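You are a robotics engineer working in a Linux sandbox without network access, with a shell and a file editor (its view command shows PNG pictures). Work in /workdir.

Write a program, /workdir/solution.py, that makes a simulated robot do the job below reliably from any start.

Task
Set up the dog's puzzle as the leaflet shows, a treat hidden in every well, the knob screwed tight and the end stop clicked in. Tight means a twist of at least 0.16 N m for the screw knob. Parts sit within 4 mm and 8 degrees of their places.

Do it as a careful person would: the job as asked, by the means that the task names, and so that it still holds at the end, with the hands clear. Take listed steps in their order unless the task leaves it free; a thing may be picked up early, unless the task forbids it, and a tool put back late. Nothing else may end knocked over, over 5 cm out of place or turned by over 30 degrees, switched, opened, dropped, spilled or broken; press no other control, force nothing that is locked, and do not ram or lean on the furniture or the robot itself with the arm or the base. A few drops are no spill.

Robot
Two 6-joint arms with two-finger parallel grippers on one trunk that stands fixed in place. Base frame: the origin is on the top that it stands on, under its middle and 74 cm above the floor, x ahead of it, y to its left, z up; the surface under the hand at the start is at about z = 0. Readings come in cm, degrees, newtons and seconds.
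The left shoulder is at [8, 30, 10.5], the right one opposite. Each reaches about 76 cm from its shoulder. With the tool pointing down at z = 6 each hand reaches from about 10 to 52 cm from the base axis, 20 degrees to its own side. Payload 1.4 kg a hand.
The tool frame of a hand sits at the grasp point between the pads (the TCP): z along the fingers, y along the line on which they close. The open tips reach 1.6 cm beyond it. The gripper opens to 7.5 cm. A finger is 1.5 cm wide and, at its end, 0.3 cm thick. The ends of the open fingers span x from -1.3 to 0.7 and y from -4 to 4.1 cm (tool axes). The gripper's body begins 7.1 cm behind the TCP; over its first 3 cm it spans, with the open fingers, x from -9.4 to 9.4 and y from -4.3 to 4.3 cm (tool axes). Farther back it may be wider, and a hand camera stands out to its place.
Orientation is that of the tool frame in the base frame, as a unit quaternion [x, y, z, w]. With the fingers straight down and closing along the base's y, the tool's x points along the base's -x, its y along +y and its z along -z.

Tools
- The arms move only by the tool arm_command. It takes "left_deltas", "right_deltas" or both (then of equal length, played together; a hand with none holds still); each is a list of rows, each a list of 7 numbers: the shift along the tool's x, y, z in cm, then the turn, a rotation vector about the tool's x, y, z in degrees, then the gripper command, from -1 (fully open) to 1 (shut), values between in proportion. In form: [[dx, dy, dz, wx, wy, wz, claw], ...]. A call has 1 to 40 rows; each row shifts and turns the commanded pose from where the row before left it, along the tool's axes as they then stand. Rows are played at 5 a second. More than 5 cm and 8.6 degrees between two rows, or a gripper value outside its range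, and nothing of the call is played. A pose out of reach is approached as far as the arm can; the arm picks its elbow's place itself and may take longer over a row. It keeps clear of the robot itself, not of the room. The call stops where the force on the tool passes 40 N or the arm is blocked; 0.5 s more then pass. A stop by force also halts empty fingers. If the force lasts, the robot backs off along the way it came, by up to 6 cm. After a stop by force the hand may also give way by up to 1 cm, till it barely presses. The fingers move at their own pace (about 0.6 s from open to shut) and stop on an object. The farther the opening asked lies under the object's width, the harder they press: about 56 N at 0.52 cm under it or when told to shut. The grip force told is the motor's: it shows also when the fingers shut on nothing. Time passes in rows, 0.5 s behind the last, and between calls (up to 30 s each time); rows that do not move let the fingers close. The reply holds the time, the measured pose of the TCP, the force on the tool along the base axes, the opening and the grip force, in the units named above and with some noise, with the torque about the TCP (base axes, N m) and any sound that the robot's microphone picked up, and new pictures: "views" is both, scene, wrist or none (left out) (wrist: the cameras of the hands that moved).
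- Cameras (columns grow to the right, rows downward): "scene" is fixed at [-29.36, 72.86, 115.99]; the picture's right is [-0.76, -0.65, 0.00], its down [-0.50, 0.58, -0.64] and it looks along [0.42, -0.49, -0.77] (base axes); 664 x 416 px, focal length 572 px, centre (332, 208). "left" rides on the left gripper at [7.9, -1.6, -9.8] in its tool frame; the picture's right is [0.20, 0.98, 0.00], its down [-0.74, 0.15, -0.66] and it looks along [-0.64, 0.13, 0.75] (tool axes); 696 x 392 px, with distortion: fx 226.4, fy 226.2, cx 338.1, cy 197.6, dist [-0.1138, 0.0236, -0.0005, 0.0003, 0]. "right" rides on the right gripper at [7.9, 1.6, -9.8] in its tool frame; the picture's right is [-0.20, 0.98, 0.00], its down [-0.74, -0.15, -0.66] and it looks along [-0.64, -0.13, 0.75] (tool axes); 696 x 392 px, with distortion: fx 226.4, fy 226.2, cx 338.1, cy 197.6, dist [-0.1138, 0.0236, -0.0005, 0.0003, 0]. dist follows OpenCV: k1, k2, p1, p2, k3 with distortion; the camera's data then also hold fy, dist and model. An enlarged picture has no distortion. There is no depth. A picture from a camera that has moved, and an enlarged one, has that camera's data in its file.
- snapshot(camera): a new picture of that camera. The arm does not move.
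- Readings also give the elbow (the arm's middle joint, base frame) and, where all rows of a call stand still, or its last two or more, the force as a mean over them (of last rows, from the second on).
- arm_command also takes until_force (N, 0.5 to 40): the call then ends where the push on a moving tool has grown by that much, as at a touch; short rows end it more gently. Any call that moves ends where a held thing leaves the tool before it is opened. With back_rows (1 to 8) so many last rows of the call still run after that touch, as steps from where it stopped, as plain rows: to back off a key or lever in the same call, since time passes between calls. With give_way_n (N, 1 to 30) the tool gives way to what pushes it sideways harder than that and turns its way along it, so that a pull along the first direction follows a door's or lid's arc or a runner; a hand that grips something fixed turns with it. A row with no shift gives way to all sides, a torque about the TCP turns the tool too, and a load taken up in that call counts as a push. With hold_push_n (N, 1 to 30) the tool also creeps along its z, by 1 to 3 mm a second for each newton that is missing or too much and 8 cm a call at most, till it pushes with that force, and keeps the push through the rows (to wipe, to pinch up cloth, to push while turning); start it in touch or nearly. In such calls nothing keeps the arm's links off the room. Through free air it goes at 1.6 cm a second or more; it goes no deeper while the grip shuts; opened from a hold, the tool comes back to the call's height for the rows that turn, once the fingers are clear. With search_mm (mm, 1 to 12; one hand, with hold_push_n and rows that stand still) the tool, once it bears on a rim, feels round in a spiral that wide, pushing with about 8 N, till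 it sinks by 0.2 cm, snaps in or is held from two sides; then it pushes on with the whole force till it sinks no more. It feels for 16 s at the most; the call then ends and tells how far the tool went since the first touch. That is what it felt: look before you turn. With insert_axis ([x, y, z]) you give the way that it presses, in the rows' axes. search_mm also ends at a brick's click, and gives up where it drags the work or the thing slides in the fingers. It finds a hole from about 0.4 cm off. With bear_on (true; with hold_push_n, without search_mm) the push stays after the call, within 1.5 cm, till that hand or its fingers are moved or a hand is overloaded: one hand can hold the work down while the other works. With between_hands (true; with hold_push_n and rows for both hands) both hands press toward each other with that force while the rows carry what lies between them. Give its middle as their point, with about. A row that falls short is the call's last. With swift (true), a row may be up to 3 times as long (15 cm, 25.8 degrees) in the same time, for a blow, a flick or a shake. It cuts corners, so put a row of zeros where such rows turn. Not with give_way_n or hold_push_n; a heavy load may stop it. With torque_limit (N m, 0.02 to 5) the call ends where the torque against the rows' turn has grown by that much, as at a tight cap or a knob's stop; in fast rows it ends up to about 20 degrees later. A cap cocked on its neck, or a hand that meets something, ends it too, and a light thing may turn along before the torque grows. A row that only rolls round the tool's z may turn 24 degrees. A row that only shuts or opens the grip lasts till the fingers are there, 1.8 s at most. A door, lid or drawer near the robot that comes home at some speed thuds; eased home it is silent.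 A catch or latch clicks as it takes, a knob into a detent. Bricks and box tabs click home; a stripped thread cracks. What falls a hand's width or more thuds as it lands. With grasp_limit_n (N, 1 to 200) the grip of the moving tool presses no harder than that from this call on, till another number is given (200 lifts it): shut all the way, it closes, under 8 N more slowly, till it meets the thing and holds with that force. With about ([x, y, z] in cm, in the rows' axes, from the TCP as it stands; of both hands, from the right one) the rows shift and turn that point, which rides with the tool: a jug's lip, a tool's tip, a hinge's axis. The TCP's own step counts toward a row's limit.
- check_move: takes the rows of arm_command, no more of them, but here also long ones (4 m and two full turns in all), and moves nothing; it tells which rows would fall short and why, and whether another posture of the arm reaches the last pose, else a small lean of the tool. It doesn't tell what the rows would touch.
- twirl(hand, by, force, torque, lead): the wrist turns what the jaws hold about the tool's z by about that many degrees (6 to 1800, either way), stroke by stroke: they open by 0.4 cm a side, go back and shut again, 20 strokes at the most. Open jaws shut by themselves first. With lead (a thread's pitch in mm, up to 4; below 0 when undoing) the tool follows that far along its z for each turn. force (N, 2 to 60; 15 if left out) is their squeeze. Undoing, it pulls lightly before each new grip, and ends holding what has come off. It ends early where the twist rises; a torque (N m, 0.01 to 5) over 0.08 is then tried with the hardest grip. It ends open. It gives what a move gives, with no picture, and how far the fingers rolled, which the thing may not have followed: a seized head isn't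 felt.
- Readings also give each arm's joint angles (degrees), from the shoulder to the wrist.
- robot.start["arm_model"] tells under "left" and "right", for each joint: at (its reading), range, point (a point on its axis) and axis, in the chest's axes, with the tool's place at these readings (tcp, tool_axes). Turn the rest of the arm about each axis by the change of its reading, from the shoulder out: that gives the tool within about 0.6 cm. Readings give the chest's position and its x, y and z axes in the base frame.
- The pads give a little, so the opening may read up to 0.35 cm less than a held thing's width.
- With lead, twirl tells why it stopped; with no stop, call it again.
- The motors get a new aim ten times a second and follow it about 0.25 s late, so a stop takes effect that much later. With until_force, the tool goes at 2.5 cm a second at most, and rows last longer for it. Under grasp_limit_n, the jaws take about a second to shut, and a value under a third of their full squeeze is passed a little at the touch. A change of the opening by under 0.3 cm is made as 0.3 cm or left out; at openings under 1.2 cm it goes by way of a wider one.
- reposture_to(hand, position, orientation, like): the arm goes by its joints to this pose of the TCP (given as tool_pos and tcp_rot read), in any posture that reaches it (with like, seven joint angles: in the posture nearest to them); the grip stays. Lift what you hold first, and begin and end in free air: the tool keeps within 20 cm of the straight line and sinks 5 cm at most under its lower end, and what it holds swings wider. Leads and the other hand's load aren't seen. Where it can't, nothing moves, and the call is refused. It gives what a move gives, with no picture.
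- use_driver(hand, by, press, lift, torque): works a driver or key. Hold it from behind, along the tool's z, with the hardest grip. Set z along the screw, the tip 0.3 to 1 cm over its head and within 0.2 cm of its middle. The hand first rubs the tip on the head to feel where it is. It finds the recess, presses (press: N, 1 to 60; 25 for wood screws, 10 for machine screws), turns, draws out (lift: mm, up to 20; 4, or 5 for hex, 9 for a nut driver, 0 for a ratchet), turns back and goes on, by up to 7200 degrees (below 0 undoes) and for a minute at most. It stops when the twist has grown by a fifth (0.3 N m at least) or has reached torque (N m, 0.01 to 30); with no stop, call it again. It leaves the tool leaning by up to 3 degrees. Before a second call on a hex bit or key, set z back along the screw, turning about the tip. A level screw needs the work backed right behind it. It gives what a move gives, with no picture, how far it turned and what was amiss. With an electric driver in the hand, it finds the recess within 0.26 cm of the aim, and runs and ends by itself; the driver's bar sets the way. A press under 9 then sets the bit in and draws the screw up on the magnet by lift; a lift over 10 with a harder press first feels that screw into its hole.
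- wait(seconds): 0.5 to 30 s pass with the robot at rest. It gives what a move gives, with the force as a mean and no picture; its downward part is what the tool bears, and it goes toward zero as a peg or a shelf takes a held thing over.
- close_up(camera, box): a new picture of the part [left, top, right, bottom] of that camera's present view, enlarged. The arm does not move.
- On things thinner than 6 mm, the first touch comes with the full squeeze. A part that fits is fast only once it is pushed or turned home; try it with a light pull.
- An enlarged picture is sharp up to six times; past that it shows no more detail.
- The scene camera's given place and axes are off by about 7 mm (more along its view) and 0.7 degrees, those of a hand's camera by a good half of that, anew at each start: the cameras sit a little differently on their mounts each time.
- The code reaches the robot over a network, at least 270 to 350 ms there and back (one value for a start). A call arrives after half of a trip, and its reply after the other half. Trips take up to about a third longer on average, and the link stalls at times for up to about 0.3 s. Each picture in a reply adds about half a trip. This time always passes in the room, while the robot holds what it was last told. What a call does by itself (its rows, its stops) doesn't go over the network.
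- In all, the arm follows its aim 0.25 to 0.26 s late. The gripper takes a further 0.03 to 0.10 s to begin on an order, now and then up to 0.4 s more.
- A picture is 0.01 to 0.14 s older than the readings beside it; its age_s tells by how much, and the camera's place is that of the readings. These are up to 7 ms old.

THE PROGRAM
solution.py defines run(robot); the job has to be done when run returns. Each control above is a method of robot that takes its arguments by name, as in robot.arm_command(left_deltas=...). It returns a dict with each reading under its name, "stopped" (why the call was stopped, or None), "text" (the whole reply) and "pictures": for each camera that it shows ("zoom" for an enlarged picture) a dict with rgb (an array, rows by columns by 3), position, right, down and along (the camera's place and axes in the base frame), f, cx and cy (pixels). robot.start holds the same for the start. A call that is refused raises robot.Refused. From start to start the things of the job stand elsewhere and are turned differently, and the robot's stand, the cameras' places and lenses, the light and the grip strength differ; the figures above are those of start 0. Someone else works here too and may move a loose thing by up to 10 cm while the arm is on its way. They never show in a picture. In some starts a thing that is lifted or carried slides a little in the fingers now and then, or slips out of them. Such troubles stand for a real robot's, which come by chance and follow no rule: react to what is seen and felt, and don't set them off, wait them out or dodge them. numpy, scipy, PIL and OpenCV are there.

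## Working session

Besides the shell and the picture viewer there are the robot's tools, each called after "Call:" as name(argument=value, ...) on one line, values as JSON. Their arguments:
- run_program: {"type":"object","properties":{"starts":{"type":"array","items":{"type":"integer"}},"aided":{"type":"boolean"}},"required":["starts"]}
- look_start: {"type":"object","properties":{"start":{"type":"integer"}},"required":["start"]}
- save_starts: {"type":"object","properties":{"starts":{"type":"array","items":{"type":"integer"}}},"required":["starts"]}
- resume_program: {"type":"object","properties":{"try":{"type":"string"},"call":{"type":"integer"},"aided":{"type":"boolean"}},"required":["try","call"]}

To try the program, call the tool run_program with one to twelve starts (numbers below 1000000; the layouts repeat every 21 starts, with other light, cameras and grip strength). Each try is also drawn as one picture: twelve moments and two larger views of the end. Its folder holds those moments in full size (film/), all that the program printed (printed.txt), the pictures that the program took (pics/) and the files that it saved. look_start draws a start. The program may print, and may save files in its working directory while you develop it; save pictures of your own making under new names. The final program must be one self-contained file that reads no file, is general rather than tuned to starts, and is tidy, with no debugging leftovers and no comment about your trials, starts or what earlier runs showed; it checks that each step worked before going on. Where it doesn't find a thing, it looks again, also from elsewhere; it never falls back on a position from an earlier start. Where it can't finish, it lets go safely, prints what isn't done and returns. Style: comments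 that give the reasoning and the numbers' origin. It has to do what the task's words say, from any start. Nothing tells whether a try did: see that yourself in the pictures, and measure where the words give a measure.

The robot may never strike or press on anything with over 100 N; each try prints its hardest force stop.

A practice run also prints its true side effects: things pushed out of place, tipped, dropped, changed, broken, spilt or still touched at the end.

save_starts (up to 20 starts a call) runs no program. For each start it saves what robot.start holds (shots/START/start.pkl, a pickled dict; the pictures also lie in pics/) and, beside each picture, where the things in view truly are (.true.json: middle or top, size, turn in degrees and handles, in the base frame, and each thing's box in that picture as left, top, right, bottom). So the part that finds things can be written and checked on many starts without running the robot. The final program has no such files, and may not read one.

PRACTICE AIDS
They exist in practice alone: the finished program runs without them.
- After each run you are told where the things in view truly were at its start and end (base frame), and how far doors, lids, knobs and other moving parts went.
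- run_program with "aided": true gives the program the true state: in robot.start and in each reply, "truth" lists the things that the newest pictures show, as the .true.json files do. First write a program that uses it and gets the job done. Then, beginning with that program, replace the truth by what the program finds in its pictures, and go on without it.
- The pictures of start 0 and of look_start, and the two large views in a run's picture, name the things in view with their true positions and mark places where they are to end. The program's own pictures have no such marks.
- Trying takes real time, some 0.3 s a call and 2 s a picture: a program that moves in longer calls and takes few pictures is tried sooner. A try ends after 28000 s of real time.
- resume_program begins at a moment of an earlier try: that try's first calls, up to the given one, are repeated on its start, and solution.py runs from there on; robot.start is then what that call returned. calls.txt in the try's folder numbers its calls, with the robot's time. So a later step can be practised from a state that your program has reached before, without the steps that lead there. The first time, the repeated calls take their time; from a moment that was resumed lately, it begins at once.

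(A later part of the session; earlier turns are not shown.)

```bash
cd /workdir && cat src/e_world.py src/f_plan.py
```

```text
# ---------------------------------------------------------------------------
# What is where: the board, the loose parts, and what the hands must keep clear of.
# ---------------------------------------------------------------------------

@dataclass(eq=False)
class Thing:
    """A part that was seen: where, how well its shape matched, and from how far."""

    part: Part
    pose: np.ndarray
    quality: float = 1.0
    distance: float = 0.0

    @property
    def middle(self):
        return apply(self.pose, [0, 0, self.part.height / 2])

    @property
    def fallen(self):
        return lean_of(self.pose) > 15

    @property
    def footing(self):
        """The level frame under it, at the height of what it lies on."""
        return pose(rz(yaw_of(self.pose)), [*self.pose[:2, 3], apply(self.pose, self.part.corners)[:, 2].min()])

    def pieces(self, T=np.eye(4)):
        return [apply(T @ self.pose, piece) for piece in self.part.pieces]


def board_features():
    edges = circle_edges(0.78, TOP, STOP_HOLE, 'dark', 20) + circle_edges(0.54, TOP, PEG_HOLE, 'dark', 16)
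    for well in DISC_WELLS + SLIDE_WELLS:
        edges += circle_edges(WELL_RADIUS, TOP, well, 'dark')
    for colour, well in RING_WELLS.items():
        edges += circle_edges(2.94, TOP + 0.02, well, colour)
    for s in (-1, 1):
        edges += line_edges((-19, 10 * s, TOP), (19, 10 * s, TOP), (0, s, 0), 'wood')
        edges += line_edges((19 * s, -10, TOP), (19 * s, 10, TOP), (s, 0, 0), 'wood')
    return edges


class Grid:
    """Square cells over the table; the first index goes with x."""

    LOW, HIGH = np.array([-20.0, -90.0]), np.array([80.0, 90.0])

    def __init__(self, cell):
        self.cell = cell
        self.shape = tuple(np.round((self.HIGH - self.LOW) / cell).astype(int))
        x, y = np.meshgrid(*(low + cell * np.arange(n) for low, n in zip(self.LOW, self.shape)), indexing='ij')
        self.points = np.stack([x, y, 0 * x], -1)

    def index(self, P):
        k = np.clip(np.round((P[..., :2] - self.LOW) / self.cell).astype(int), 0, np.array(self.shape) - 1)
        return k[..., 0], k[..., 1]

    def paint(self, image, corners, value):
        corners = np.round(8 * (corners[:, 1::-1] - self.LOW[::-1]) / self.cell).astype(np.int32)
        cv2.fillConvexPoly(image, cv2.convexHull(corners), float(value), shift=3)

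    def disc(self, radius):
        k = np.arange(-round(radius / self.cell), round(radius / self.cell) + 1)
        return (np.hypot(*np.meshgrid(k, k)) <= k[-1] + 0.3).astype(np.uint8)

    def opened(self, mask, radius):
        return cv2.morphologyEx(mask.astype(np.uint8), cv2.MORPH_OPEN, self.disc(radius))


COARSE, FINE = Grid(0.5), Grid(0.25)


class Heights:
    """How high things stand over the table, with their outlines widened by each margin."""

    MARGINS = (0.25, 0.6, 1.2, 2.0)

    def __init__(self, heights):
        self.widened = [cv2.dilate(heights, FINE.disc(margin)) for margin in self.MARGINS]

    def room(self, points, level):
        return (points[:, 2] - self.widened[level][FINE.index(points)]).min()


class World:
    FEATURES = board_features()

    def __init__(self):
        self.calibration = Calibration()
        self.loose = []    # things in the base frame
        self.placed = []   # things in the board's frame
        self.mistaken = []  # things that a close look didn't bear out
        # For each cell of the table: was it ever seen bare, and what covers it in the best view?
        self.bare = np.zeros(COARSE.shape, bool)
        self.cover = {name: np.zeros(COARSE.shape, bool) for name in ('wood', 'white', 'red')}
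        self.seen_from = np.full(COARSE.shape, np.inf)

    @property
    def board(self):
        return self.calibration.board

    def board_edges(self, view, T, held=None):
        """The board's edges that show: on its far sides, and behind nothing."""
        edges = self.FEATURES
        near_side = ((inv(T)[:3, 3] - edges.point) * edges.out).sum(1) > -0.5
        edges = edges[~((edges.colour == 'wood') & near_side)]
        pieces = [apply(T, piece) for piece in FITTINGS] + view.blocked
        pieces += [piece for thing in self.placed if thing.part is not TREAT for piece in thing.pieces(T)]
        pieces += held.pieces(inv(view.mount)) if held else []
        return edges[~covered(apply(T, edges.point), pieces, 0.01)]

    def search_board(self, view, doubt):
        """Look for a wooden rectangle amid table, then tell its ends apart by the wells. `doubt` is
        how far off (cm) the view's own pose may put it."""
        points = COARSE.points[::2, ::2] + [0, 0, TOP]
        uv = view.project(points)
        evidence = (view.read(view.maps['wood'], uv) - view.read(view.maps['table'], uv)) * view.sees(points)
        x, y = np.meshgrid(np.arange(-25.0, 26), np.arange(-25.0, 26), indexing='ij')
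        best = (-np.inf,)
        for yaw in range(0, 180, 4):
            outside = (np.abs(np.stack([x, y], -1) @ rz(yaw)[:2, :2]) - [19, 10]).max(-1)
            kernel = np.where(outside < 0, 1.0, -1.5 * ((outside > 1) & (outside < 4)))
            score = cv2.filter2D(evidence, -1, kernel, borderType=cv2.BORDER_CONSTANT)
            score[(np.abs(points[..., :2] - [30, 0]) > [22, 45]).any(-1)] = -np.inf
            best = max(best, (score.max(), yaw, *points.reshape(-1, 3)[score.argmax(), :2]))
        prior = spread(doubt, doubt, 0.3 * doubt, doubt, doubt, 4)
        fits = []
        for yaw in (best[1], best[1] - 180):
            T = inv(view.pose) @ pose(rz(yaw), [*best[2:], 0])
            edges_of = partial(self.board_edges, view, held=view.arm and view.arm.held)
            fits.append(fit_pose(view, edges_of, T, prior, coarse_pose(view, edges_of, T, prior)))
        worse, fit = sorted(fits, key=lambda f: f.count)
        if fit.count < 70 or fit.share < 0.4 or fit.count < 1.3 * worse.count:
            return False
        middle = view.at_height(view.pixels(apply(fit.T, [0, 0, TOP])), TOP)
        self.calibration.reset_board(*middle[:2], yaw_of(view.pose @ fit.T), doubt)
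        return True

    def see_board(self, view):
        """Fit the board in a hand's picture and learn from it. True if it was seen, False if it
        isn't where it should be, None if too little of it would show."""
        arm, calibration = view.arm, self.calibration
        predict = partial(calibration.board_seen, arm, view.q, view.sense)
        edges_of = partial(self.board_edges, view, held=arm.held)
        T, H = predict()
        prior = 2 * H @ calibration.P @ H.T + spread(0.1, 0.1, 0.02, 0.05, 0.05, 0.2)
        fit = fit_pose(view, edges_of, T, prior, reaches=(5, 3, 2))
        if fit.expected < 70:
            return None
        if fit.share < 0.75:
            prior += spread(0.5, 0.5, 0, 0, 0, 1)
            fit = fit_pose(view, edges_of, T, prior, coarse_pose(view, edges_of, T, prior))
        if fit.share < 0.6 or fit.count < 45:
            return False
        if calibration.surprise(predict, fit) > 40:
            calibration.P[:3, :3] += spread(3, 3, 5)   # it has been moved
        calibration.update(predict, fit)
        arm.locate(view)
        return True

    def sunk(self, view, points):
        """Which points the camera would have to look through the board's wood to see."""
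        points, eye = (apply(inv(self.board), p) for p in (points, view.pose[:3, 3]))
        ray = points[:, None] + unit(eye - points)[:, None] * np.arange(0.2, 4, 0.1)[:, None]
        solid = (ray[..., 2] < TOP) & (norm(ray[..., None, :2] - WELLS).min(-1) > WELL_RADIUS - 0.08)
        for piece in FITTINGS:
            solid |= ((ray > piece.min(0) - 0.05) & (ray < piece.max(0) + 0.05)).all(-1)
        return solid.any(1)

    def on_board(self, point):
        return (np.abs(apply(inv(self.board), point)[:2]) < [19, 10]).all()

    def note_table(self, view):
        distance = norm(COARSE.points - view.pose[:3, 3])
        uv = view.project(COARSE.points)
        seen = view.sees(COARSE.points) & (distance < 3.2 * view.pose[2, 3])
        # Specks of the table's colour also turn up in the leaflet's print.
        table = (seen & (view.read(view.maps['table'], uv) > 0.6)).astype(np.uint8)
        _, labels, sizes, _ = cv2.connectedComponentsWithStats(table, connectivity=4)
        self.bare |= (table > 0) & (sizes[labels, 4] * COARSE.cell ** 2 > 30)
        better = seen & (distance / view.pose[2, 3] < self.seen_from)
        self.seen_from[better] = distance[better] / view.pose[2, 3]
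        for name, mask in self.cover.items():
            mask[better] = view.read(view.maps[name], uv)[better] > 0.5

    def tall(self):
        """The leaflet, the kibble box and whatever else stands at the back: wide stretches where
        the table has never been seen and that reach to its far edge."""
        mask = (~self.bare & (COARSE.points[..., 0] > 38)).astype(np.uint8)
        COARSE.paint(mask, apply(self.board, SLAB * 1.1), 0)
        for thing in self.loose:
            if thing.quality > 0.75 and thing.part in (TREAT, DISC):
                COARSE.paint(mask, ring(thing.part.radius + 3, 0, thing.middle), 0)
        labels = cv2.connectedComponents(COARSE.opened(mask, 3.5))[1]
        core = np.isin(labels, labels[-1]) & (labels > 0)
        # Opening has rounded off the corners.
        return (cv2.dilate(core.astype(np.uint8), COARSE.disc(1.5)) & mask) > 0

    def sightings(self, view, parts):
        """Every blob of the picture that has the colour and the shape of one of these parts."""
        found = []
        for colour in {part.colour for part in parts}:
            mask = ((view.maps[colour] > 0.45) & view.free).astype(np.uint8)
            # Where two other colours meet, their mix makes thin lines of this one.
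            mask = cv2.morphologyEx(mask, cv2.MORPH_OPEN, np.ones((3, 3), np.uint8))
            count, labels, boxes, centres = cv2.connectedComponentsWithStats(mask)
            for k in range(1, count):
                corners = np.array([boxes[k, :2], boxes[k, :2] + boxes[k, 2:4]])
                if boxes[k, 4] < 20:
                    continue
                window = window_round(view, corners, 6 + 0.5 * boxes[k, 2:4].max())
                blob, band = grown(view, labels[window] == k, window)
                matches = [self.match(view, part, blob, band, window, centres[k])
                           for part in parts if part.colour == colour]
                best = max(matches, key=lambda thing: thing.quality if thing else 0)
                if best and best.quality > 0.55:
                    found.append(best)
        return found

    def floors(self, part, point):
        """What a part may lie on near a point: each floor's colour and the foot's height."""
        floors = [('table', 0.0)] + ([part.perch] if part.perch else [])
        return floors + [('wood', TOP)] * bool(self.on_board(point))

    def perches(self, part):
        """The middles of the things off the board that have the colour of a part's perch."""
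        if not part.perch:
            return []
        ahead = COARSE.points[..., 0] > 0
        mask = (self.cover[part.perch[0]] & ~self.bare & ~self.tall() & ahead).astype(np.uint8)
        COARSE.paint(mask, apply(self.board, SLAB * 1.15), 0)
        _, _, boxes, centres = cv2.connectedComponentsWithStats(COARSE.opened(mask, 0.5))
        return [COARSE.LOW + COARSE.cell * centres[k, ::-1] for k in 1 + np.argsort(-boxes[1:, 4])[:3]]

    def match(self, view, part, blob, band, window, centre):
        """The pose in which a part covers a blob best, or None if the size is all wrong."""
        distance = norm(view.at_height(centre, 1) - view.pose[:3, 3])
        best = None
        for tilt in (0, *part.tumbles):
            # With so many more poses to choose from, a fallen part has to match better.
            rest, liking = part.resting(rx(tilt)), 0.92 if tilt else 1
            if tilt and (distance > 45 or (best and best.quality > 0.82)):
                break
            for colour, floor in self.floors(part, view.at_height(centre, TOP + 0.3)):
                P = shift(z=floor) @ rest
                P = shift(*view.at_height(centre, floor + 1)[:2] - apply(P, [0, 0, part.height / 2])[:2]) @ P
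                drawn = sketch(view, part, inv(view.pose) @ P, window).sum()
                if not (0.3 * drawn < blob.sum() < 2 * drawn and -15 < P[0, 3] < 72 and abs(P[1, 3]) < 85):
                    continue
                # The floor's colour should surround it; a perch is narrow, so less of that will do.
                share = view.maps[colour][window][band].sum() / (band.sum() + 1)
                support = 0.7 + 0.3 * min(share / (0.4 if floor else 0.7), 1)
                middle = shift(*apply(P, [0, 0, part.height / 2]))
                period = 360 if tilt else part.period
                for yaw in np.linspace(0, period, int(period / 12) or 1, endpoint=False):
                    Q, quality = match_blob(view, part, blob, window, middle @ pose(rz(yaw)) @ inv(middle) @ P)
                    if not best or quality * liking * support > best.quality:
                        best = Thing(part, Q, quality * liking * support, distance / view.zoom)
        return best

    def notice(self, view, parts):
        """Bring the list of loose things up to date with a picture."""
        self.note_table(view)
        found = self.sightings(view, parts)
        for old in [thing for thing in self.loose if thing.part in parts]:
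            sight = view.pose[:3, 3] - old.middle
            again = [new for new in found if new.part.colour == old.part.colour
                     and norm(np.cross(new.middle - old.middle, unit(sight))) < 1.5 + 0.3 * old.part.radius]
            for new in again[:1]:
                if new.quality + 0.003 * (old.distance - new.distance) > old.quality - 0.1:
                    self.loose.remove(old)
                else:
                    found.remove(new)
            # From steeply above nothing hides it: if its colour isn't there, it has gone.
            if not again and unit(sight)[2] > 0.65 and norm(sight) < 60:
                colour = filled(view, old.part, old.pose)
                if colour is not None and colour < 0.15:
                    self.loose.remove(old)
        tall = self.tall()
        home = [thing.middle for thing in self.placed]
        for new in found:
            local = apply(inv(self.board), new.middle)
            in_well = new.part is TREAT and min(norm(local[:2] - well) for well in WELLS) < WELL_RADIUS
            known = any(norm(local - middle) < 1.5 for middle in home)
            # Corners of the robot's own black plates look a little like the knob.
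            on_robot = any((np.abs(new.middle[:2] - middle) < half).all() for middle, half in PLATES)
            doubted = on_robot or any(old.part is new.part and norm(old.middle - new.middle) < 2
                                      for old in self.mistaken)
            if not (in_well or known or tall[COARSE.index(new.middle)] or (doubted and new.quality < 0.8)):
< truncated lines 292-333 >
....arange(0, 360, 18)
LEANS = (0, 12, 22, 30, -15, -30)
SLACK = 1.8   # the fingers open this much wider than what they take


def grasp_pose(part, yaw, lean):
    """The tool's pose in a part's frame: the pads' middle on its axis, the tips at their height."""
    T = upright((0, 0, 0), yaw, lean)
    pad = apply(T, [-0.1, 0, 0.9])
    lowest = apply(T, [[FINGER[0][1], 0, TIP], [FINGER_FRONT, 0, TIP]])[:, 2].min()
    return shift(-pad[0], -pad[1], part.tips - lowest) @ T


def rise_over(thing, T):
    """How far over the grasp T the hand waits, with the tips well above the thing."""
    return apply(thing.pose, thing.part.corners)[:, 2].max() - apply(T, [0, 0, TIP])[2] + 1.8


def folded(costs, part):
    """The costs of placing a part by each grasp, turned whichever way it looks the same."""
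    steps = int(part.period // YAWS[1]) or 1
    return np.min([np.roll(costs, k, -1) for k in range(0, len(YAWS), steps)], 0)


@dataclass
class Plan:
    cost: float
    arm: Arm = None
    grasp: np.ndarray = None    # the tool in the part's frame
    width: float = 0            # between the pads
    halfway: np.ndarray = None  # where the part is set down for a new grasp, if it has to be


class Planner:
    # The cost of a stance by the widest margin of the height map that it keeps.
    CROWDING = (6.0, 2.0, 0.4, 0.0)

    def __init__(self, world, arms):
        self.world, self.arms = world, arms
        self.active = arms[0]   # the other one is folded away
        self.shunned = []       # tool poses near which something has gone wrong

    def off_the_arms(self, arm, points):
        """The distance from the own arm's column and from the other, folded arm."""
        return min(norm(points[:, :2] - other.link.base[:2]).min() - (5.8 if other is arm else 9)
                   for other in self.arms)

    def cost(self, arm, T, gap, heights, rise, spare=3):
        """How awkward a tool pose is; infinite if it or the pose `rise` above it can't be had with
        `spare` degrees left in each joint. What is clear of a height map stays so on the way up."""
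        q = arm.solve(T, spare)
        high = None if q is None else arm.solve(shift(z=rise) @ T, spare)
        if high is None:
            return np.inf
        tips, body, links = arm.skin(q, gap)
        # The robot's own guard halts the hand 0.7 cm short of its column.
        if self.off_the_arms(arm, np.vstack([tips, body])) < 0.3 * spare + 0.5:
            return np.inf
        if tips[:, 2].min() < TOP and self.world.on_board(T[:3, 3]):
            tips[:, 2] = np.maximum(tips[:, 2], LIP_TOP)   # the height map is too coarse for the wells
        bulk = np.vstack([body, links])
        levels = [k for k in range(4) if heights.room(tips, k) > -0.05 and heights.room(bulk, min(k + 1, 3)) > 0.8]
        if not levels:
            return np.inf
        margin = np.min([q - arm.link.low, arm.link.high - q, high - arm.link.low, arm.link.high - high])
        steps = [to_step(inv(S) @ T) for S in self.shunned]
        troubles = sum(norm(step[:3]) < 7 and norm(step[3:]) < 25 for step in steps)
        return self.CROWDING[levels[-1]] + (5 / margin) ** 2 + (q[4] / 30) ** 2 + (q[5] / 90) ** 2 + 3 * troubles

    def costs(self, part, P, heights, rise=None, wanted=True):
        """The cost of each arm, lean and yaw for taking up a part at the pose P or, with a `rise`
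        to come down from, for putting it there."""
        costs = np.full((2, len(LEANS), len(YAWS)), np.inf)
        gap, rise = (part.width + 0.8, rise) if rise else (part.width + SLACK, part.height - part.tips + 1.8)
        for a, l, y in np.argwhere(np.broadcast_to(wanted & (YAWS % (part.flats or 1) == 0), costs.shape)):
            T = P @ grasp_pose(part, YAWS[y], LEANS[l])
            costs[a, l, y] = self.cost(self.arms[a], T, gap, heights, rise) + (LEANS[l] / 25) ** 2
        return costs

    def stations(self, goal):
        """The poses that a held part has to take on the board, and how far it hovers above them."""
        poses = [shift(z=max(-goal.press, 0)) @ goal.entry]
        if goal.part is KNOB:
            poses += [goal.pose @ pose(rz(-KNOB.flats))]   # the wrist needs room for a stroke
        return [self.world.board @ P for P in poses], goal.hover - poses[0][2, 3]

    def goal_costs(self, goal):
        heights, part, costs = self.world.heights(), goal.part, 0
        poses, rise = self.stations(goal)
        for P in poses:
            costs = np.maximum(costs, self.costs(part, P, heights, rise, costs < np.inf))
        if part is KNOB:
            costs[:, 1:] = np.inf   # it is screwed about the tool's own axis
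        return folded(costs, part)

    def pick_costs(self, thing):
        part = thing.part
        costs = self.costs(part, thing.pose, self.world.heights(thing), wanted=not thing.fallen)
        for a, l, y in np.argwhere(costs < np.inf):
            # Among equals, stay with the posture that the arm is in.
            T = thing.pose @ grasp_pose(part, YAWS[y], LEANS[l])
            costs[a, l, y] += 0.5 * min(norm(to_step(inv(self.arms[a].tool()) @ T)[3:]) / 20, 1)
        return costs

    def choose(self, part, costs, halfway=None, extra=0.0):
        a, l, y = np.unravel_index(costs.argmin(), costs.shape)
        return Plan(costs.min() + extra, self.arms[a], grasp_pose(part, YAWS[y], LEANS[l]), part.width, halfway)

    def free_spots(self, thing, arms):
        """Bare places on the table, the handiest for these arms first."""
        heights = self.world.heights(thing).widened[0][::2, ::2]
        free = ((heights < 0.3) & self.world.bare).astype(np.uint8)
        room = cv2.distanceTransform(free, cv2.DIST_L2, 5) * COARSE.cell - thing.part.radius
        points = COARSE.points
        reaches = [norm(points[..., :2] - arm.link.base[:2]) for arm in arms]
        rank = sum(((reach - 30) / 10) ** 4 for reach in reaches) - np.minimum(room, 4)
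        rank[(room < 1) | (points[..., 0] < 5) | (np.abs(points[..., 1]) > 55)] = np.inf
        while rank.min() < 40:
            spot = points.reshape(-1, 3)[rank.argmin()]
            rank[norm(points - spot) < 5] = np.inf
            yield spot

    def plan(self, thing, placing):
        """The best grasp for a thing, given the costs of placing it. If no grasp serves well at both
        ends, it is set down on the way, to be taken afresh by either hand."""
        part, picking = thing.part, self.pick_costs(thing)
        if picking.min() == np.inf:
            return self.rescue(thing)
        best = self.choose(part, picking + placing)
        if best.cost < picking.min() + placing.min() + 8 or placing.min() == np.inf:
            return best
        arms = [self.arms[costs.min((1, 2)).argmin()] for costs in (picking, placing)]
        heights = self.world.heights(thing)
        wanted = ((picking < np.inf) | (placing < np.inf)).any(-1, keepdims=True)
        allowed = np.where(YAWS % (part.flats or 1) == 0, 0, np.inf)
        for count, spot in enumerate(self.free_spots(thing, arms)):
            # Each yaw in the room is rated once, as the part's round twin would be.
            there = self.costs(replace(part, flats=0), shift(*spot), heights, wanted=wanted)
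            for k, yaw in enumerate(YAWS):
                by_grasp = np.roll(there, -k, -1) + allowed
                plan = self.choose(part, picking + by_grasp, pose(rz(yaw), spot), (by_grasp + placing).min() + 3)
                best = min(best, plan, key=lambda p: p.cost)
            if count >= (2 if best.cost < 25 else 8):
                break
        return best

    def resting_place(self, arm, thing, grasp, gap, R, spots):
        """The cost and the pose for setting a thing down on one of these spots, tilted by R."""
        heights, rest = self.world.heights(thing), thing.part.resting(R)
        poses = [pose(rz(yaw), spot) @ rest for spot in spots for yaw in YAWS]
        return min(((self.cost(arm, P @ grasp, gap, heights, 2.5, 2), P) for P in poses),
                   key=lambda choice: choice[0], default=(np.inf, None))

    def rescue(self, thing):
        """A plan for a thing that has fallen over or can't be had by a usual grasp. It is taken
        across its x axis, and turned up about that as far as the hand can lean: from 50 degrees
        one way to 40 the other. One that is still lying then is rescued again."""
        part, heights, best = thing.part, self.world.heights(thing), Plan(np.inf)
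        now = lean_of(thing.pose)
        tilts = [(tilt, 3 * tilt / (part.rights + 1)) for tilt in np.linspace(0, part.rights, 3) if tilt <= now]
        tilts += [(tilt, 30) for tilt in part.tumbles if tilt < now - 20]
        for arm, (height, width) in itertools.product(self.arms, part.holds):
            spots, tips = list(itertools.islice(self.free_spots(thing, [arm]), 3)), hand_skin(width + 0.4, 0)[0]
            for side, lean in itertools.product((90, 270), range(-35, 50, 7)):
                T = upright(apply(thing.pose, [0, 0, height]), yaw_of(thing.pose) + side, lean) @ shift(0.1, 0, -0.9)
                T = shift(z=max(thing.footing[2, 3] + 0.25 - apply(T, tips)[:, 2].min(), 0)) @ T
                cost = self.cost(arm, T, width + SLACK, heights, rise_over(thing, T)) + (lean / 35) ** 2 + width / 2
                descent = np.vstack([apply(shift(z=z) @ T, tips) for z in (-0.1, 0.5, 1, 2)])
                if cost >= best.cost or any(inside(descent, piece).any() for piece in thing.pieces()):
                    continue
                grasp = inv(thing.pose) @ T
                for tilt, more in tilts:
                    if cost + more < best.cost and lean_of(pose(rx(tilt)) @ grasp) > 120:
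                        placing, P = self.resting_place(arm, thing, grasp, width + 1, rx(tilt), spots)
                        best = min(best, Plan(cost + more + placing, arm, grasp, width, P), key=lambda p: p.cost)
        return best

    def best_turn(self, arm, poses, rise, period):
        """The handiest turn of the held part, in steps of `period`, for these poses, and its cost.
        A grasp never comes out quite as planned, so it is granted a little more than a plan."""
        heights, gap = self.world.heights(), arm.gap + 0.8
        turns = [pose(rz(yaw)) for yaw in np.arange(0, 360, period or 9)]
        costs = [max(self.cost(arm, shift(z=0.5) @ P @ turn @ inv(arm.held.pose), gap, heights, rise - 0.5, 1.2)
                     for P in poses) for turn in turns]
        return turns[int(np.argmin(costs))], min(costs)

    def pusher(self, part, start, end):
        """The arm for pushing a slide by its knob from one place along the channel to another, and
        the pose of its shut fingers in the slide's frame. Their flat side pushes best, then their
        straight front edge; their slanting back would press the slide down."""
        heights, best = self.world.heights(), (np.inf, None, None)
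        for yaw, lean in itertools.product(YAWS, LEANS):
            T = shift(z=0.15) @ grasp_pose(part, yaw, lean)
            blade = apply(T, hand_skin(0, 0)[0])
            blade = blade[blade[:, 2] < part.height - 0.2]
            leading = blade[blade[:, 0] < blade[:, 0].min() + 0.6].mean(0)
            T = shift(part.width / 2 - blade[:, 0].min(), -leading[1]) @ T
            awkward = min(abs(wrap(yaw - 90, 180)) / 20, 2) ** 2 + 5 * (abs(yaw - 180) < 60) + (lean / 20) ** 2
            for arm in self.arms:
                cost = 0
                for x in np.linspace(start, end, 6):
                    if cost + awkward < best[0]:
                        cost = max(cost, self.cost(arm, self.world.board @ shift(x, CHANNEL_Y, TOP) @ T, 0, heights, 3))
                best = min(best, (cost + awkward + (arm is not self.active), arm, T), key=lambda choice: choice[0])
        return best[1:]

    def viewpoint(self, spot):
        """The arm and posture for a look at a spot from above."""
        heights, best = self.world.heights(), (np.inf, None, None)
        for arm, short, lean, roll in itertools.product(self.arms, (2, 7, 12, -5), (0, 20), (0, -60, 60)):
            yaw = bearing(spot - arm.link.base[:2]) + roll
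            T = upright([*spot - short * rz(yaw)[:2, 0], 12], yaw, lean)
            cost = self.cost(arm, T, arm.gap, heights, 1) + abs(short - 2) / 2 + (arm is not self.active)
            best = min(best, (cost, arm, arm.solve(T)), key=lambda choice: choice[0])
        return best[1:]

    def points(self, arm, q):
        """The hand with its load, and the links behind it."""
        tips, body, links = arm.skin(q, arm.gap)
        load = [apply(arm.tool(q) @ arm.held.pose, arm.held.part.corners[::3])] if arm.held else []
        return np.vstack([tips, body, *load]), links

    def raised(self, arm, q, height):
        """Postures from q straight up, till all of the hand is at that height. Where the arm is
        stretched too far for that, it swings up about its shoulder."""
        postures, T = [q], arm.tool(q)
        rise = height - self.points(arm, q)[0][:, 2].min()
        for z in between(np.zeros(1), np.array([rise]), 2.0) if rise > 0.1 else ():
            q = arm.solve(shift(z=z[0]) @ T, 1)
            if q is None:
                now = arm.tool(postures[-1])[:3, 3]
                swing = np.degrees((T[2, 3] + z[0] - now[2]) / norm((now - arm.link.base)[:2]))
                q = postures[-1] - swing * np.eye(6)[1]
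            postures.append(q)
        return postures

    def tucked(self, arm, azimuth, lean=0):
        """The hand drawn in and high up, where it can swing over everything on the table."""
        return arm.link.joints(upright(arm.link.base * [1, 1, 0] + rz(azimuth) @ [24, 0, 15], azimuth, lean))

    def route(self, arm, goal, without=None):
        """Postures that lead up, across and down to the posture `goal`; None if there is no way."""
        heights = self.world.heights(without)

        def clear(q, level):
            hand, links = self.points(arm, q)
            return (heights.room(np.vstack([hand, links]), level) > 0.3 * level
                    and self.off_the_arms(arm, hand) > 0)

        first, last = self.tucked(arm, arm.q[0]), self.tucked(arm, goal[0])
        detours = ([], [self.tucked(arm, (arm.q[0] + goal[0]) / 2)], [first], [last], [first, last])
        # Every loose part is lower than 4.7 cm, so a hand at 5.8 also clears one that was moved.
        for level, vias, height in itertools.product((3, 2, 1), detours, (5.8, 9.2, 12.5)):
            up, down = self.raised(arm, arm.q, height), self.raised(arm, goal, height)
            corners = [up[-1], *vias, down[-1]]
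            across = [q for a, b in zip(corners, corners[1:]) for q in between(a, b, 5)]
            if all(clear(q, level) for q in across):
                # The arm trails its command, so it pauses at the corners.
                return up[1:] + up[1:][-1:] + across + (down[::-1] if len(down) > 1 else [])
        return None
```

```bash
cd /workdir && sed -n 285,324p src/e_world.py; sed -n 1,12p src/f_plan.py
```

```text
            in_well = new.part is TREAT and min(norm(local[:2] - well) for well in WELLS) < WELL_RADIUS
            known = any(norm(local - middle) < 1.5 for middle in home)
            # Corners of the robot's own black plates look a little like the knob.
            on_robot = any((np.abs(new.middle[:2] - middle) < half).all() for middle, half in PLATES)
            doubted = on_robot or any(old.part is new.part and norm(old.middle - new.middle) < 2
                                      for old in self.mistaken)
            if not (in_well or known or tall[COARSE.index(new.middle)] or (doubted and new.quality < 0.8)):
                self.loose.append(new)

    def likeliest(self, part):
        """The things that may be this part, best first. Pictures on the leaflet match badly
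        unless seen from afar, so near sightings count for more."""
        tall = self.tall()
        things = [t for t in self.loose if t.part is part and not tall[COARSE.index(t.middle)]]
        return sorted(things, key=lambda thing: 0.002 * thing.distance - thing.quality)

    def heights(self, without=None):
        """The height map of all but the arms and the thing `without`."""
        tall, hidden = self.tall(), ~self.bare
        # The leaflet leans back by over 20 degrees; the red box stands straight.
        heights = np.minimum(np.cumsum(tall, 0) * COARSE.cell * 2.6 + 1, 40) * tall
        heights[tall & (cv2.dilate(COARSE.opened(self.cover['red'] & hidden, 1), COARSE.disc(3)) > 0)] = 40
        for name, width, height in (('white', 1.5, TRAY_RIM), ('wood', 1.0, RACK_TOP)):
            mask = hidden & self.cover[name]
            if name == 'white':
                mask = cv2.morphologyEx(mask.astype(np.uint8), cv2.MORPH_CLOSE, COARSE.disc(1.5)) & hidden
            heights = np.maximum(heights, height * COARSE.opened(mask, width))
        heights = cv2.resize(heights.astype(np.float32), FINE.shape[::-1], interpolation=cv2.INTER_NEAREST)
        if without:
            under = np.zeros_like(heights)
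            FINE.paint(under, ring(without.part.radius + 1, 0, without.middle), 1)
            heights[under > 0] = np.minimum(heights[under > 0], max(without.footing[2, 3], 0))
        pieces = [apply(self.board, piece) for piece in [SLAB, *FITTINGS]] + MAST
        pieces += [piece for thing in self.placed for piece in thing.pieces(self.board)]
        pieces += [piece for thing in self.loose if thing is not without and thing.quality > 0.62
                   for piece in thing.pieces()]
        stack = np.zeros_like(heights)
        for piece in sorted(pieces, key=lambda piece: piece[:, 2].max()):
            FINE.paint(stack, piece, piece[:, 2].max())
        return Heights(np.maximum(heights, stack))


# ---------------------------------------------------------------------------
# Planning: which hand takes a part and how, and the way there.
# ---------------------------------------------------------------------------

# Grasps differ in yaw and in lean about the closing line, which leaves the pads upright.
# 18 degrees divide both the knob's flats and a half turn; leaning out adds 12 cm of reach.
YAWS = np.arange(0, 360, 18)
LEANS = (0, 12, 22, 30, -15, -30)
SLACK = 1.8   # the fingers open this much wider than what they take
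```

```bash
cd /workdir && sed -n 1,290p src/g_job.py
```

```text
# ---------------------------------------------------------------------------
# The job: look round, then fetch, fit and check each part in the leaflet's order.
# ---------------------------------------------------------------------------

class Setback(Exception):
    """A step went wrong in a way that a fresh look and another try may put right."""


def likeliest_offset(misses, weights):
    """Where to try for a hole next, given the offsets at which the part has caught. A hole lies
    about 0.1 cm from where it is seen and takes a part from 0.13 cm off; the arm hits a spot to
    about 0.08 cm. `weights` tell how much each axis matters."""
    spots = block(np.linspace(-0.4, 0.4, 21), np.linspace(-0.4, 0.4, 21), [0])[:, :2]
    belief = (1 + (norm(spots) / 0.15) ** 2) ** -2.5
    for miss in misses:
        belief *= 1 - 0.9 * np.exp(-(norm((spots - miss) * weights) / 0.13) ** 4)
    return spots[np.argmax(np.exp(-(norm(spots[:, None] - spots) / 0.13) ** 2) @ belief)]


class Job:
    def __init__(self, robot):
        self.robot = robot
        self.world = World()
        self.arms = [Arm(robot, name, self.world.calibration) for name in ('left', 'right')]
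        self.planner = Planner(self.world, self.arms)
        self.done = {}     # each finished goal's thing
        self.hint = None   # where the part at hand was last known to be
        self.caught = []   # parts that the board holds, so that they must not be lifted
        self.target = np.eye(4)   # the tool's pose at the end of the last travel

    # Moving

    def follow(self, arm, postures, **options):
        if postures is None:
            raise Setback('there is no way for the arm')
        stopped = arm.follow(postures, **options)
        if arm.held:
            self.hint = self.held_pose(arm)[:2, 3]
        if stopped:
            raise Setback(stopped)

    def go(self, arm, q, **options):
        """Travel to a posture, with the other arm out of the way."""
        self.park(self.arms[arm is self.arms[0]])
        self.planner.active = arm
        if q is None:
            raise Setback("the arm doesn't reach that far")
        self.target = arm.tool(q)
        self.follow(arm, self.planner.route(arm, q), **options)

    def park(self, arm):
        q = self.planner.tucked(arm, -90 * arm.link.sign)
        if np.abs(arm.q - q).max() > 5:
            self.follow(arm, self.planner.route(arm, q))

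    def align(self, arm, T, within):
        """Go straight to a tool pose, and correct what the joints' friction leaves."""
        for _ in range(4):
            self.follow(arm, arm.line(T))
            if norm((arm.tool() - T)[:2, 3]) < within:
                break

    def rise(self, arm, height):
        """Go straight up till all of the hand and its load are at this height."""
        self.follow(arm, self.planner.raised(arm, arm.q, height)[1:], rest=2)

    # Looking round

    def wanted(self):
        return list({goal.part for goal in GOALS if goal not in self.done})

    def sweep(self, arm, turn):
        """Pictures all round the arm's foot and farther out, with the hand drawn in and high."""
        views = []
        stances = [(azimuth, 26, 15, 25) for azimuth in (0, 45, 90)]
        stances += [(azimuth, 20, 11, -8) for azimuth in (100, 45, -5, -50)] + [(-45, 26, 15, 25)]
        for azimuth, reach, height, lean in stances:
            azimuth = -arm.link.sign * (azimuth + turn)
            T = upright(arm.link.base * [1, 1, 0] + rz(azimuth) @ [reach, 0, height], azimuth, lean)
            self.follow(arm, between(arm.q, arm.link.joints(T), 6), rest=2, views='wrist')
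            views.append(arm.view(arm.reply['pictures'][arm.name]))
        self.follow(arm, between(arm.q, self.planner.tucked(arm, -90 * arm.link.sign), 6))
        return views

    def look_round(self):
        world = self.world
        for turn in (0, 15):
            views = [view for arm in self.arms for view in self.sweep(arm, turn)]
            views.sort(key=lambda view: -(view.maps['wood'][:250] * view.free[:250]).sum())
            if any(world.search_board(view, 2.0) for view in views):
                break
        else:
            raise Setback("the board isn't to be seen")
        views.sort(key=lambda view: -view.sees(apply(world.board, world.FEATURES.point)).sum())
        for view in views:
            world.see_board(view.arm.locate(view))
        for view in views:
            world.notice(view.arm.locate(view), self.wanted())

    def calibrate(self, arm):
        """Look at the board from the postures at which the arm's errors are least known."""
        world, calibration = self.world, self.world.calibration
        heights, features, postures = world.heights(), apply(world.board, world.FEATURES.point[::4]), []
        for x, y, roll, lean in itertools.product(range(-30, 31, 6), (-6, 4), (-70, 0, 70), (0, 20)):
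            spot = apply(world.board, [x, y, 12.5])
            T = upright(spot, bearing(spot - arm.link.base) + roll, lean)
            if self.planner.cost(arm, T, arm.gap, heights, 1) < 4:
                seen = apply(inv(T @ arm.mount), features)
                if (arm.lens.shows(arm.lens.pixels(seen)) & ~covered(seen, arm.lens.blocked)).mean() > 0.35:
                    postures.append(arm.solve(T))

        def doubt(q):
            H = calibration.board_seen(arm, q, arm.sense)[1]
            return np.linalg.slogdet(H @ calibration.P @ H.T + spread(0.03, 0.03, 0.03, 0.1, 0.1, 0.1))[1]

        for _ in range(min(4, len(postures))):
            self.look_from(arm, postures.pop(int(np.argmax([doubt(q) for q in postures]))))

    def look(self, arm):
        """A picture from where the hand is, for the board's place and the loose parts'."""
        view = arm.view()
        if self.world.see_board(view) is False and self.world.search_board(view, 0.5):
            self.world.see_board(view)
        if not arm.held:
            self.world.notice(view, self.wanted())
        return view

    def look_from(self, arm, q):
        """Look from a posture, if there is one and a way to it."""
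        if q is None or self.planner.route(arm, q) is None:
            return False
        self.go(arm, q, rest=2)
        self.look(arm)
        return True

    def begin(self):
        for arm in self.arms:
            arm.lens.blocked = arm.view(self.robot.start['pictures'][arm.name]).blocked
            arm.find_fingers(arm.view(self.robot.start['pictures'][arm.name]))
        self.look_round()
        for arm in self.arms:
            self.calibrate(arm)

    def search(self, part):
        """The things that are surely this part. Until there is one, a hand looks from close by:
        where the part last was, where something like it or its perch showed, then everywhere."""
        world, visited = self.world, []
        while True:
            things = world.likeliest(part)
            sure = [thing for thing in things if thing.quality > (0.6 if thing.distance < 30 else 0.72)]
            if sure:
                return sure
            spots = ([] if self.hint is None else [self.hint]) + [thing.middle[:2] for thing in things]
            spots += world.perches(part)
            raster = block(range(4, 50, 14), range(-56, 57, 16), [0])[:, :2]
            spots += sorted(raster, key=lambda spot: norm(spot - (spots + [[30, 0]])[0]))
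            spot = next((spot for spot in spots if all(norm(spot - old) > 4 for old in visited)), None)
            if spot is None:
                raise Setback("it isn't to be seen")
            visited.append(spot)
            self.look_from(*self.planner.viewpoint(spot))

    # Fetching

    def examine(self, arm, thing):
        """Measure a loose thing from just above it."""
        world, part = self.world, thing.part
        self.look(arm)
        near = [other for other in world.likeliest(part) if norm(other.middle - thing.middle) < 1 + part.radius]
        if not near:
            raise Setback("it isn't where it was")
        thing = near[0]
        view = arm.close_up(apply(thing.pose, part.corners))
        rest = inv(thing.footing) @ thing.pose
        A, tilt = adjoint(inv(rest)), 4 if thing.fallen else 0.2
        prior = A @ spread(0.3, 0.3, 0.5, tilt, 0.2, 10 if part.period or thing.fallen else 0.1) @ A.T
        turns = (0, 90) if part in SLIDES.values() else (0,)
        fit = max((measure(view, part, thing.pose @ pose(rz(turn)), prior) for turn in turns), key=lambda f: f.share)
        if fit.share < 0.6 or fit.count < 20:
            world.loose.remove(thing)
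            world.mistaken.append(thing)
            raise Setback("it isn't what it seemed")
        # The floor that it lies on fixes its height better than its size in the picture does.
        P = view.pose @ fit.T
        level = pose(rz(yaw_of(thing.pose if thing.fallen else P)), (P @ inv(rest))[:3, 3])
        above = min((level[2, 3] - z for _, z in world.floors(part, level[:3, 3])), key=abs)
        prior = A @ spread(1, 1, 0.08 if abs(above) < 0.35 else 0.5, tilt, 0.01, 10) @ A.T
        thing.pose = blend(view, fit, shift(z=-above) @ level @ rest, prior)[0]
        thing.quality, thing.distance = 1.0, 0.0
        return thing

    def fetch(self, goal):
        """Take up the part for a goal. Returns the plan by which it was taken."""
        part, planner = goal.part, self.planner
        things, placing = self.search(part), planner.goal_costs(goal)
        thing = things[0]
        if part is TREAT:
            thing = min(things, key=lambda thing: min((planner.pick_costs(thing) + placing).min(), 50)
                        - 10 * thing.quality)
        for looks in range(5):
            self.hint = thing.middle[:2]
            plan = planner.plan(thing, placing)
            if plan.cost == np.inf:
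                thing.quality, thing.distance = 0.55, 99   # worth another look
                raise Setback('no hand can take it to its place')
            arm, T = plan.arm, thing.pose @ plan.grasp
            above = shift(z=rise_over(thing, T)) @ T
            step = to_step(inv(arm.tool()) @ above)
            if looks and norm(step[:3]) < 1.5 and norm(step[3:]) < 15:
                break
            arm.claw = arm.claw_for(plan.width + SLACK)
            self.go(arm, arm.solve(above if looks else shift(z=0.8) @ above), rest=2)
            thing = self.examine(arm, thing)
        else:
            raise Setback("it won't stay put")
        self.grasp(thing, plan)
        self.follow(arm, arm.line(above, 1.0))
        return plan

    def grasp(self, thing, plan):
        arm, part, T = plan.arm, thing.part, thing.pose @ plan.grasp
        if arm.gap < plan.width + SLACK - 0.4:
            arm.grip(plan.width + SLACK)
        self.align(arm, shift(z=rise_over(thing, T) - 1.2) @ T, 0.12)
        for _ in range(3):
            self.follow(arm, arm.line(T, 0.7))
            if arm.tool()[2, 3] < T[2, 3] + 0.25:
                break
        arm.grip(0, part.squeeze)
        if thing in self.world.loose:
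            self.world.loose.remove(thing)
        if abs(arm.gap - plan.width) > 0.45:
            raise Setback("it isn't between the fingers")
        # The pads have turned it to their flats and drawn it to their middle.
        H = inv(arm.tool()) @ thing.pose
        if part.flats:
            H = H @ pose(rz(yaw_of(inv(H) @ inv(plan.grasp))))
        arm.held = Thing(part, shift(y=-H[1, 3]) @ H)

    # Holding

    def held_pose(self, arm):
        return arm.tool() @ arm.held.pose

    def tool_for(self, arm, P, foot):
        """The tool's pose that puts the held part over the pose P with its foot at this height."""
        return shift(z=foot - P[2, 3]) @ P @ inv(arm.held.pose)

    def check_hold(self, arm, place):
        """Measure how the part lies in the fingers, and the board round its place, in one close-up."""
        part, now = arm.held.part, self.held_pose(arm)
        around = apply(self.world.board @ place, ring(max(part.radius, 3.5), 0))
        view = arm.close_up(np.vstack([apply(now, part.corners), around]))
        self.world.see_board(view)
        tool = view.pose @ inv(view.mount)
        now = tool @ arm.held.pose
        # Between the pads it can only slide along them and swing about the closing line.
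        A = adjoint(inv(arm.held.pose) @ shift(z=0.9))
        twist = spread(0, 0, 0, 0, 0, 2 if part.period else 0.1)
        firm = A @ spread(0.1, 0.04, 0.08, 0.3, 0.5, 0.3) @ A.T + twist
        slipped = A @ spread(0.4, 0.05, 0.4, 0.5, 7, 0.5) @ A.T + twist
        fit = measure(view, part, now, slipped, arm.gap)
        if fit.share < 0.5 or fit.count < 15:
            raise Setback("it doesn't show in the fingers")
        likely, surprise = blend(view, fit, now, firm)
        arm.held.pose = inv(tool) @ (likely if surprise < 16 else blend(view, fit, now, slipped)[0])
        return view

    def release(self, arm):
        """Let go and draw the fingers clear; the thing as it was left."""
        # The push is taken off first, or the hand would drop as the fingers open.
        arm.follow([arm.q], free=False)
        thing = Thing(arm.held.part, self.held_pose(arm))
        arm.grip(arm.gap + (0.5 if thing.part is TREAT else 1.0))
        arm.held = None
        self.rise(arm, max(thing.pose[2, 3] + thing.part.height + 1.5, 6))
        return thing

    def set_down(self, arm, P):
        self.go(arm, arm.solve(self.tool_for(arm, P, P[2, 3] + 1.5), 1), rest=2)
        self.check_hold(arm, inv(self.world.board) @ P)
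        self.align(arm, self.tool_for(arm, P, P[2, 3] + 0.8), 0.3)
        self.sink(arm, P, P[2, 3] - 0.2)
        self.world.loose.append(self.release(arm))

    def put_aside(self, arm):
        """Set the held part down on a bare spot of the table, tilted if the hand holds it so."""
        self.rise(arm, 5.8)
```

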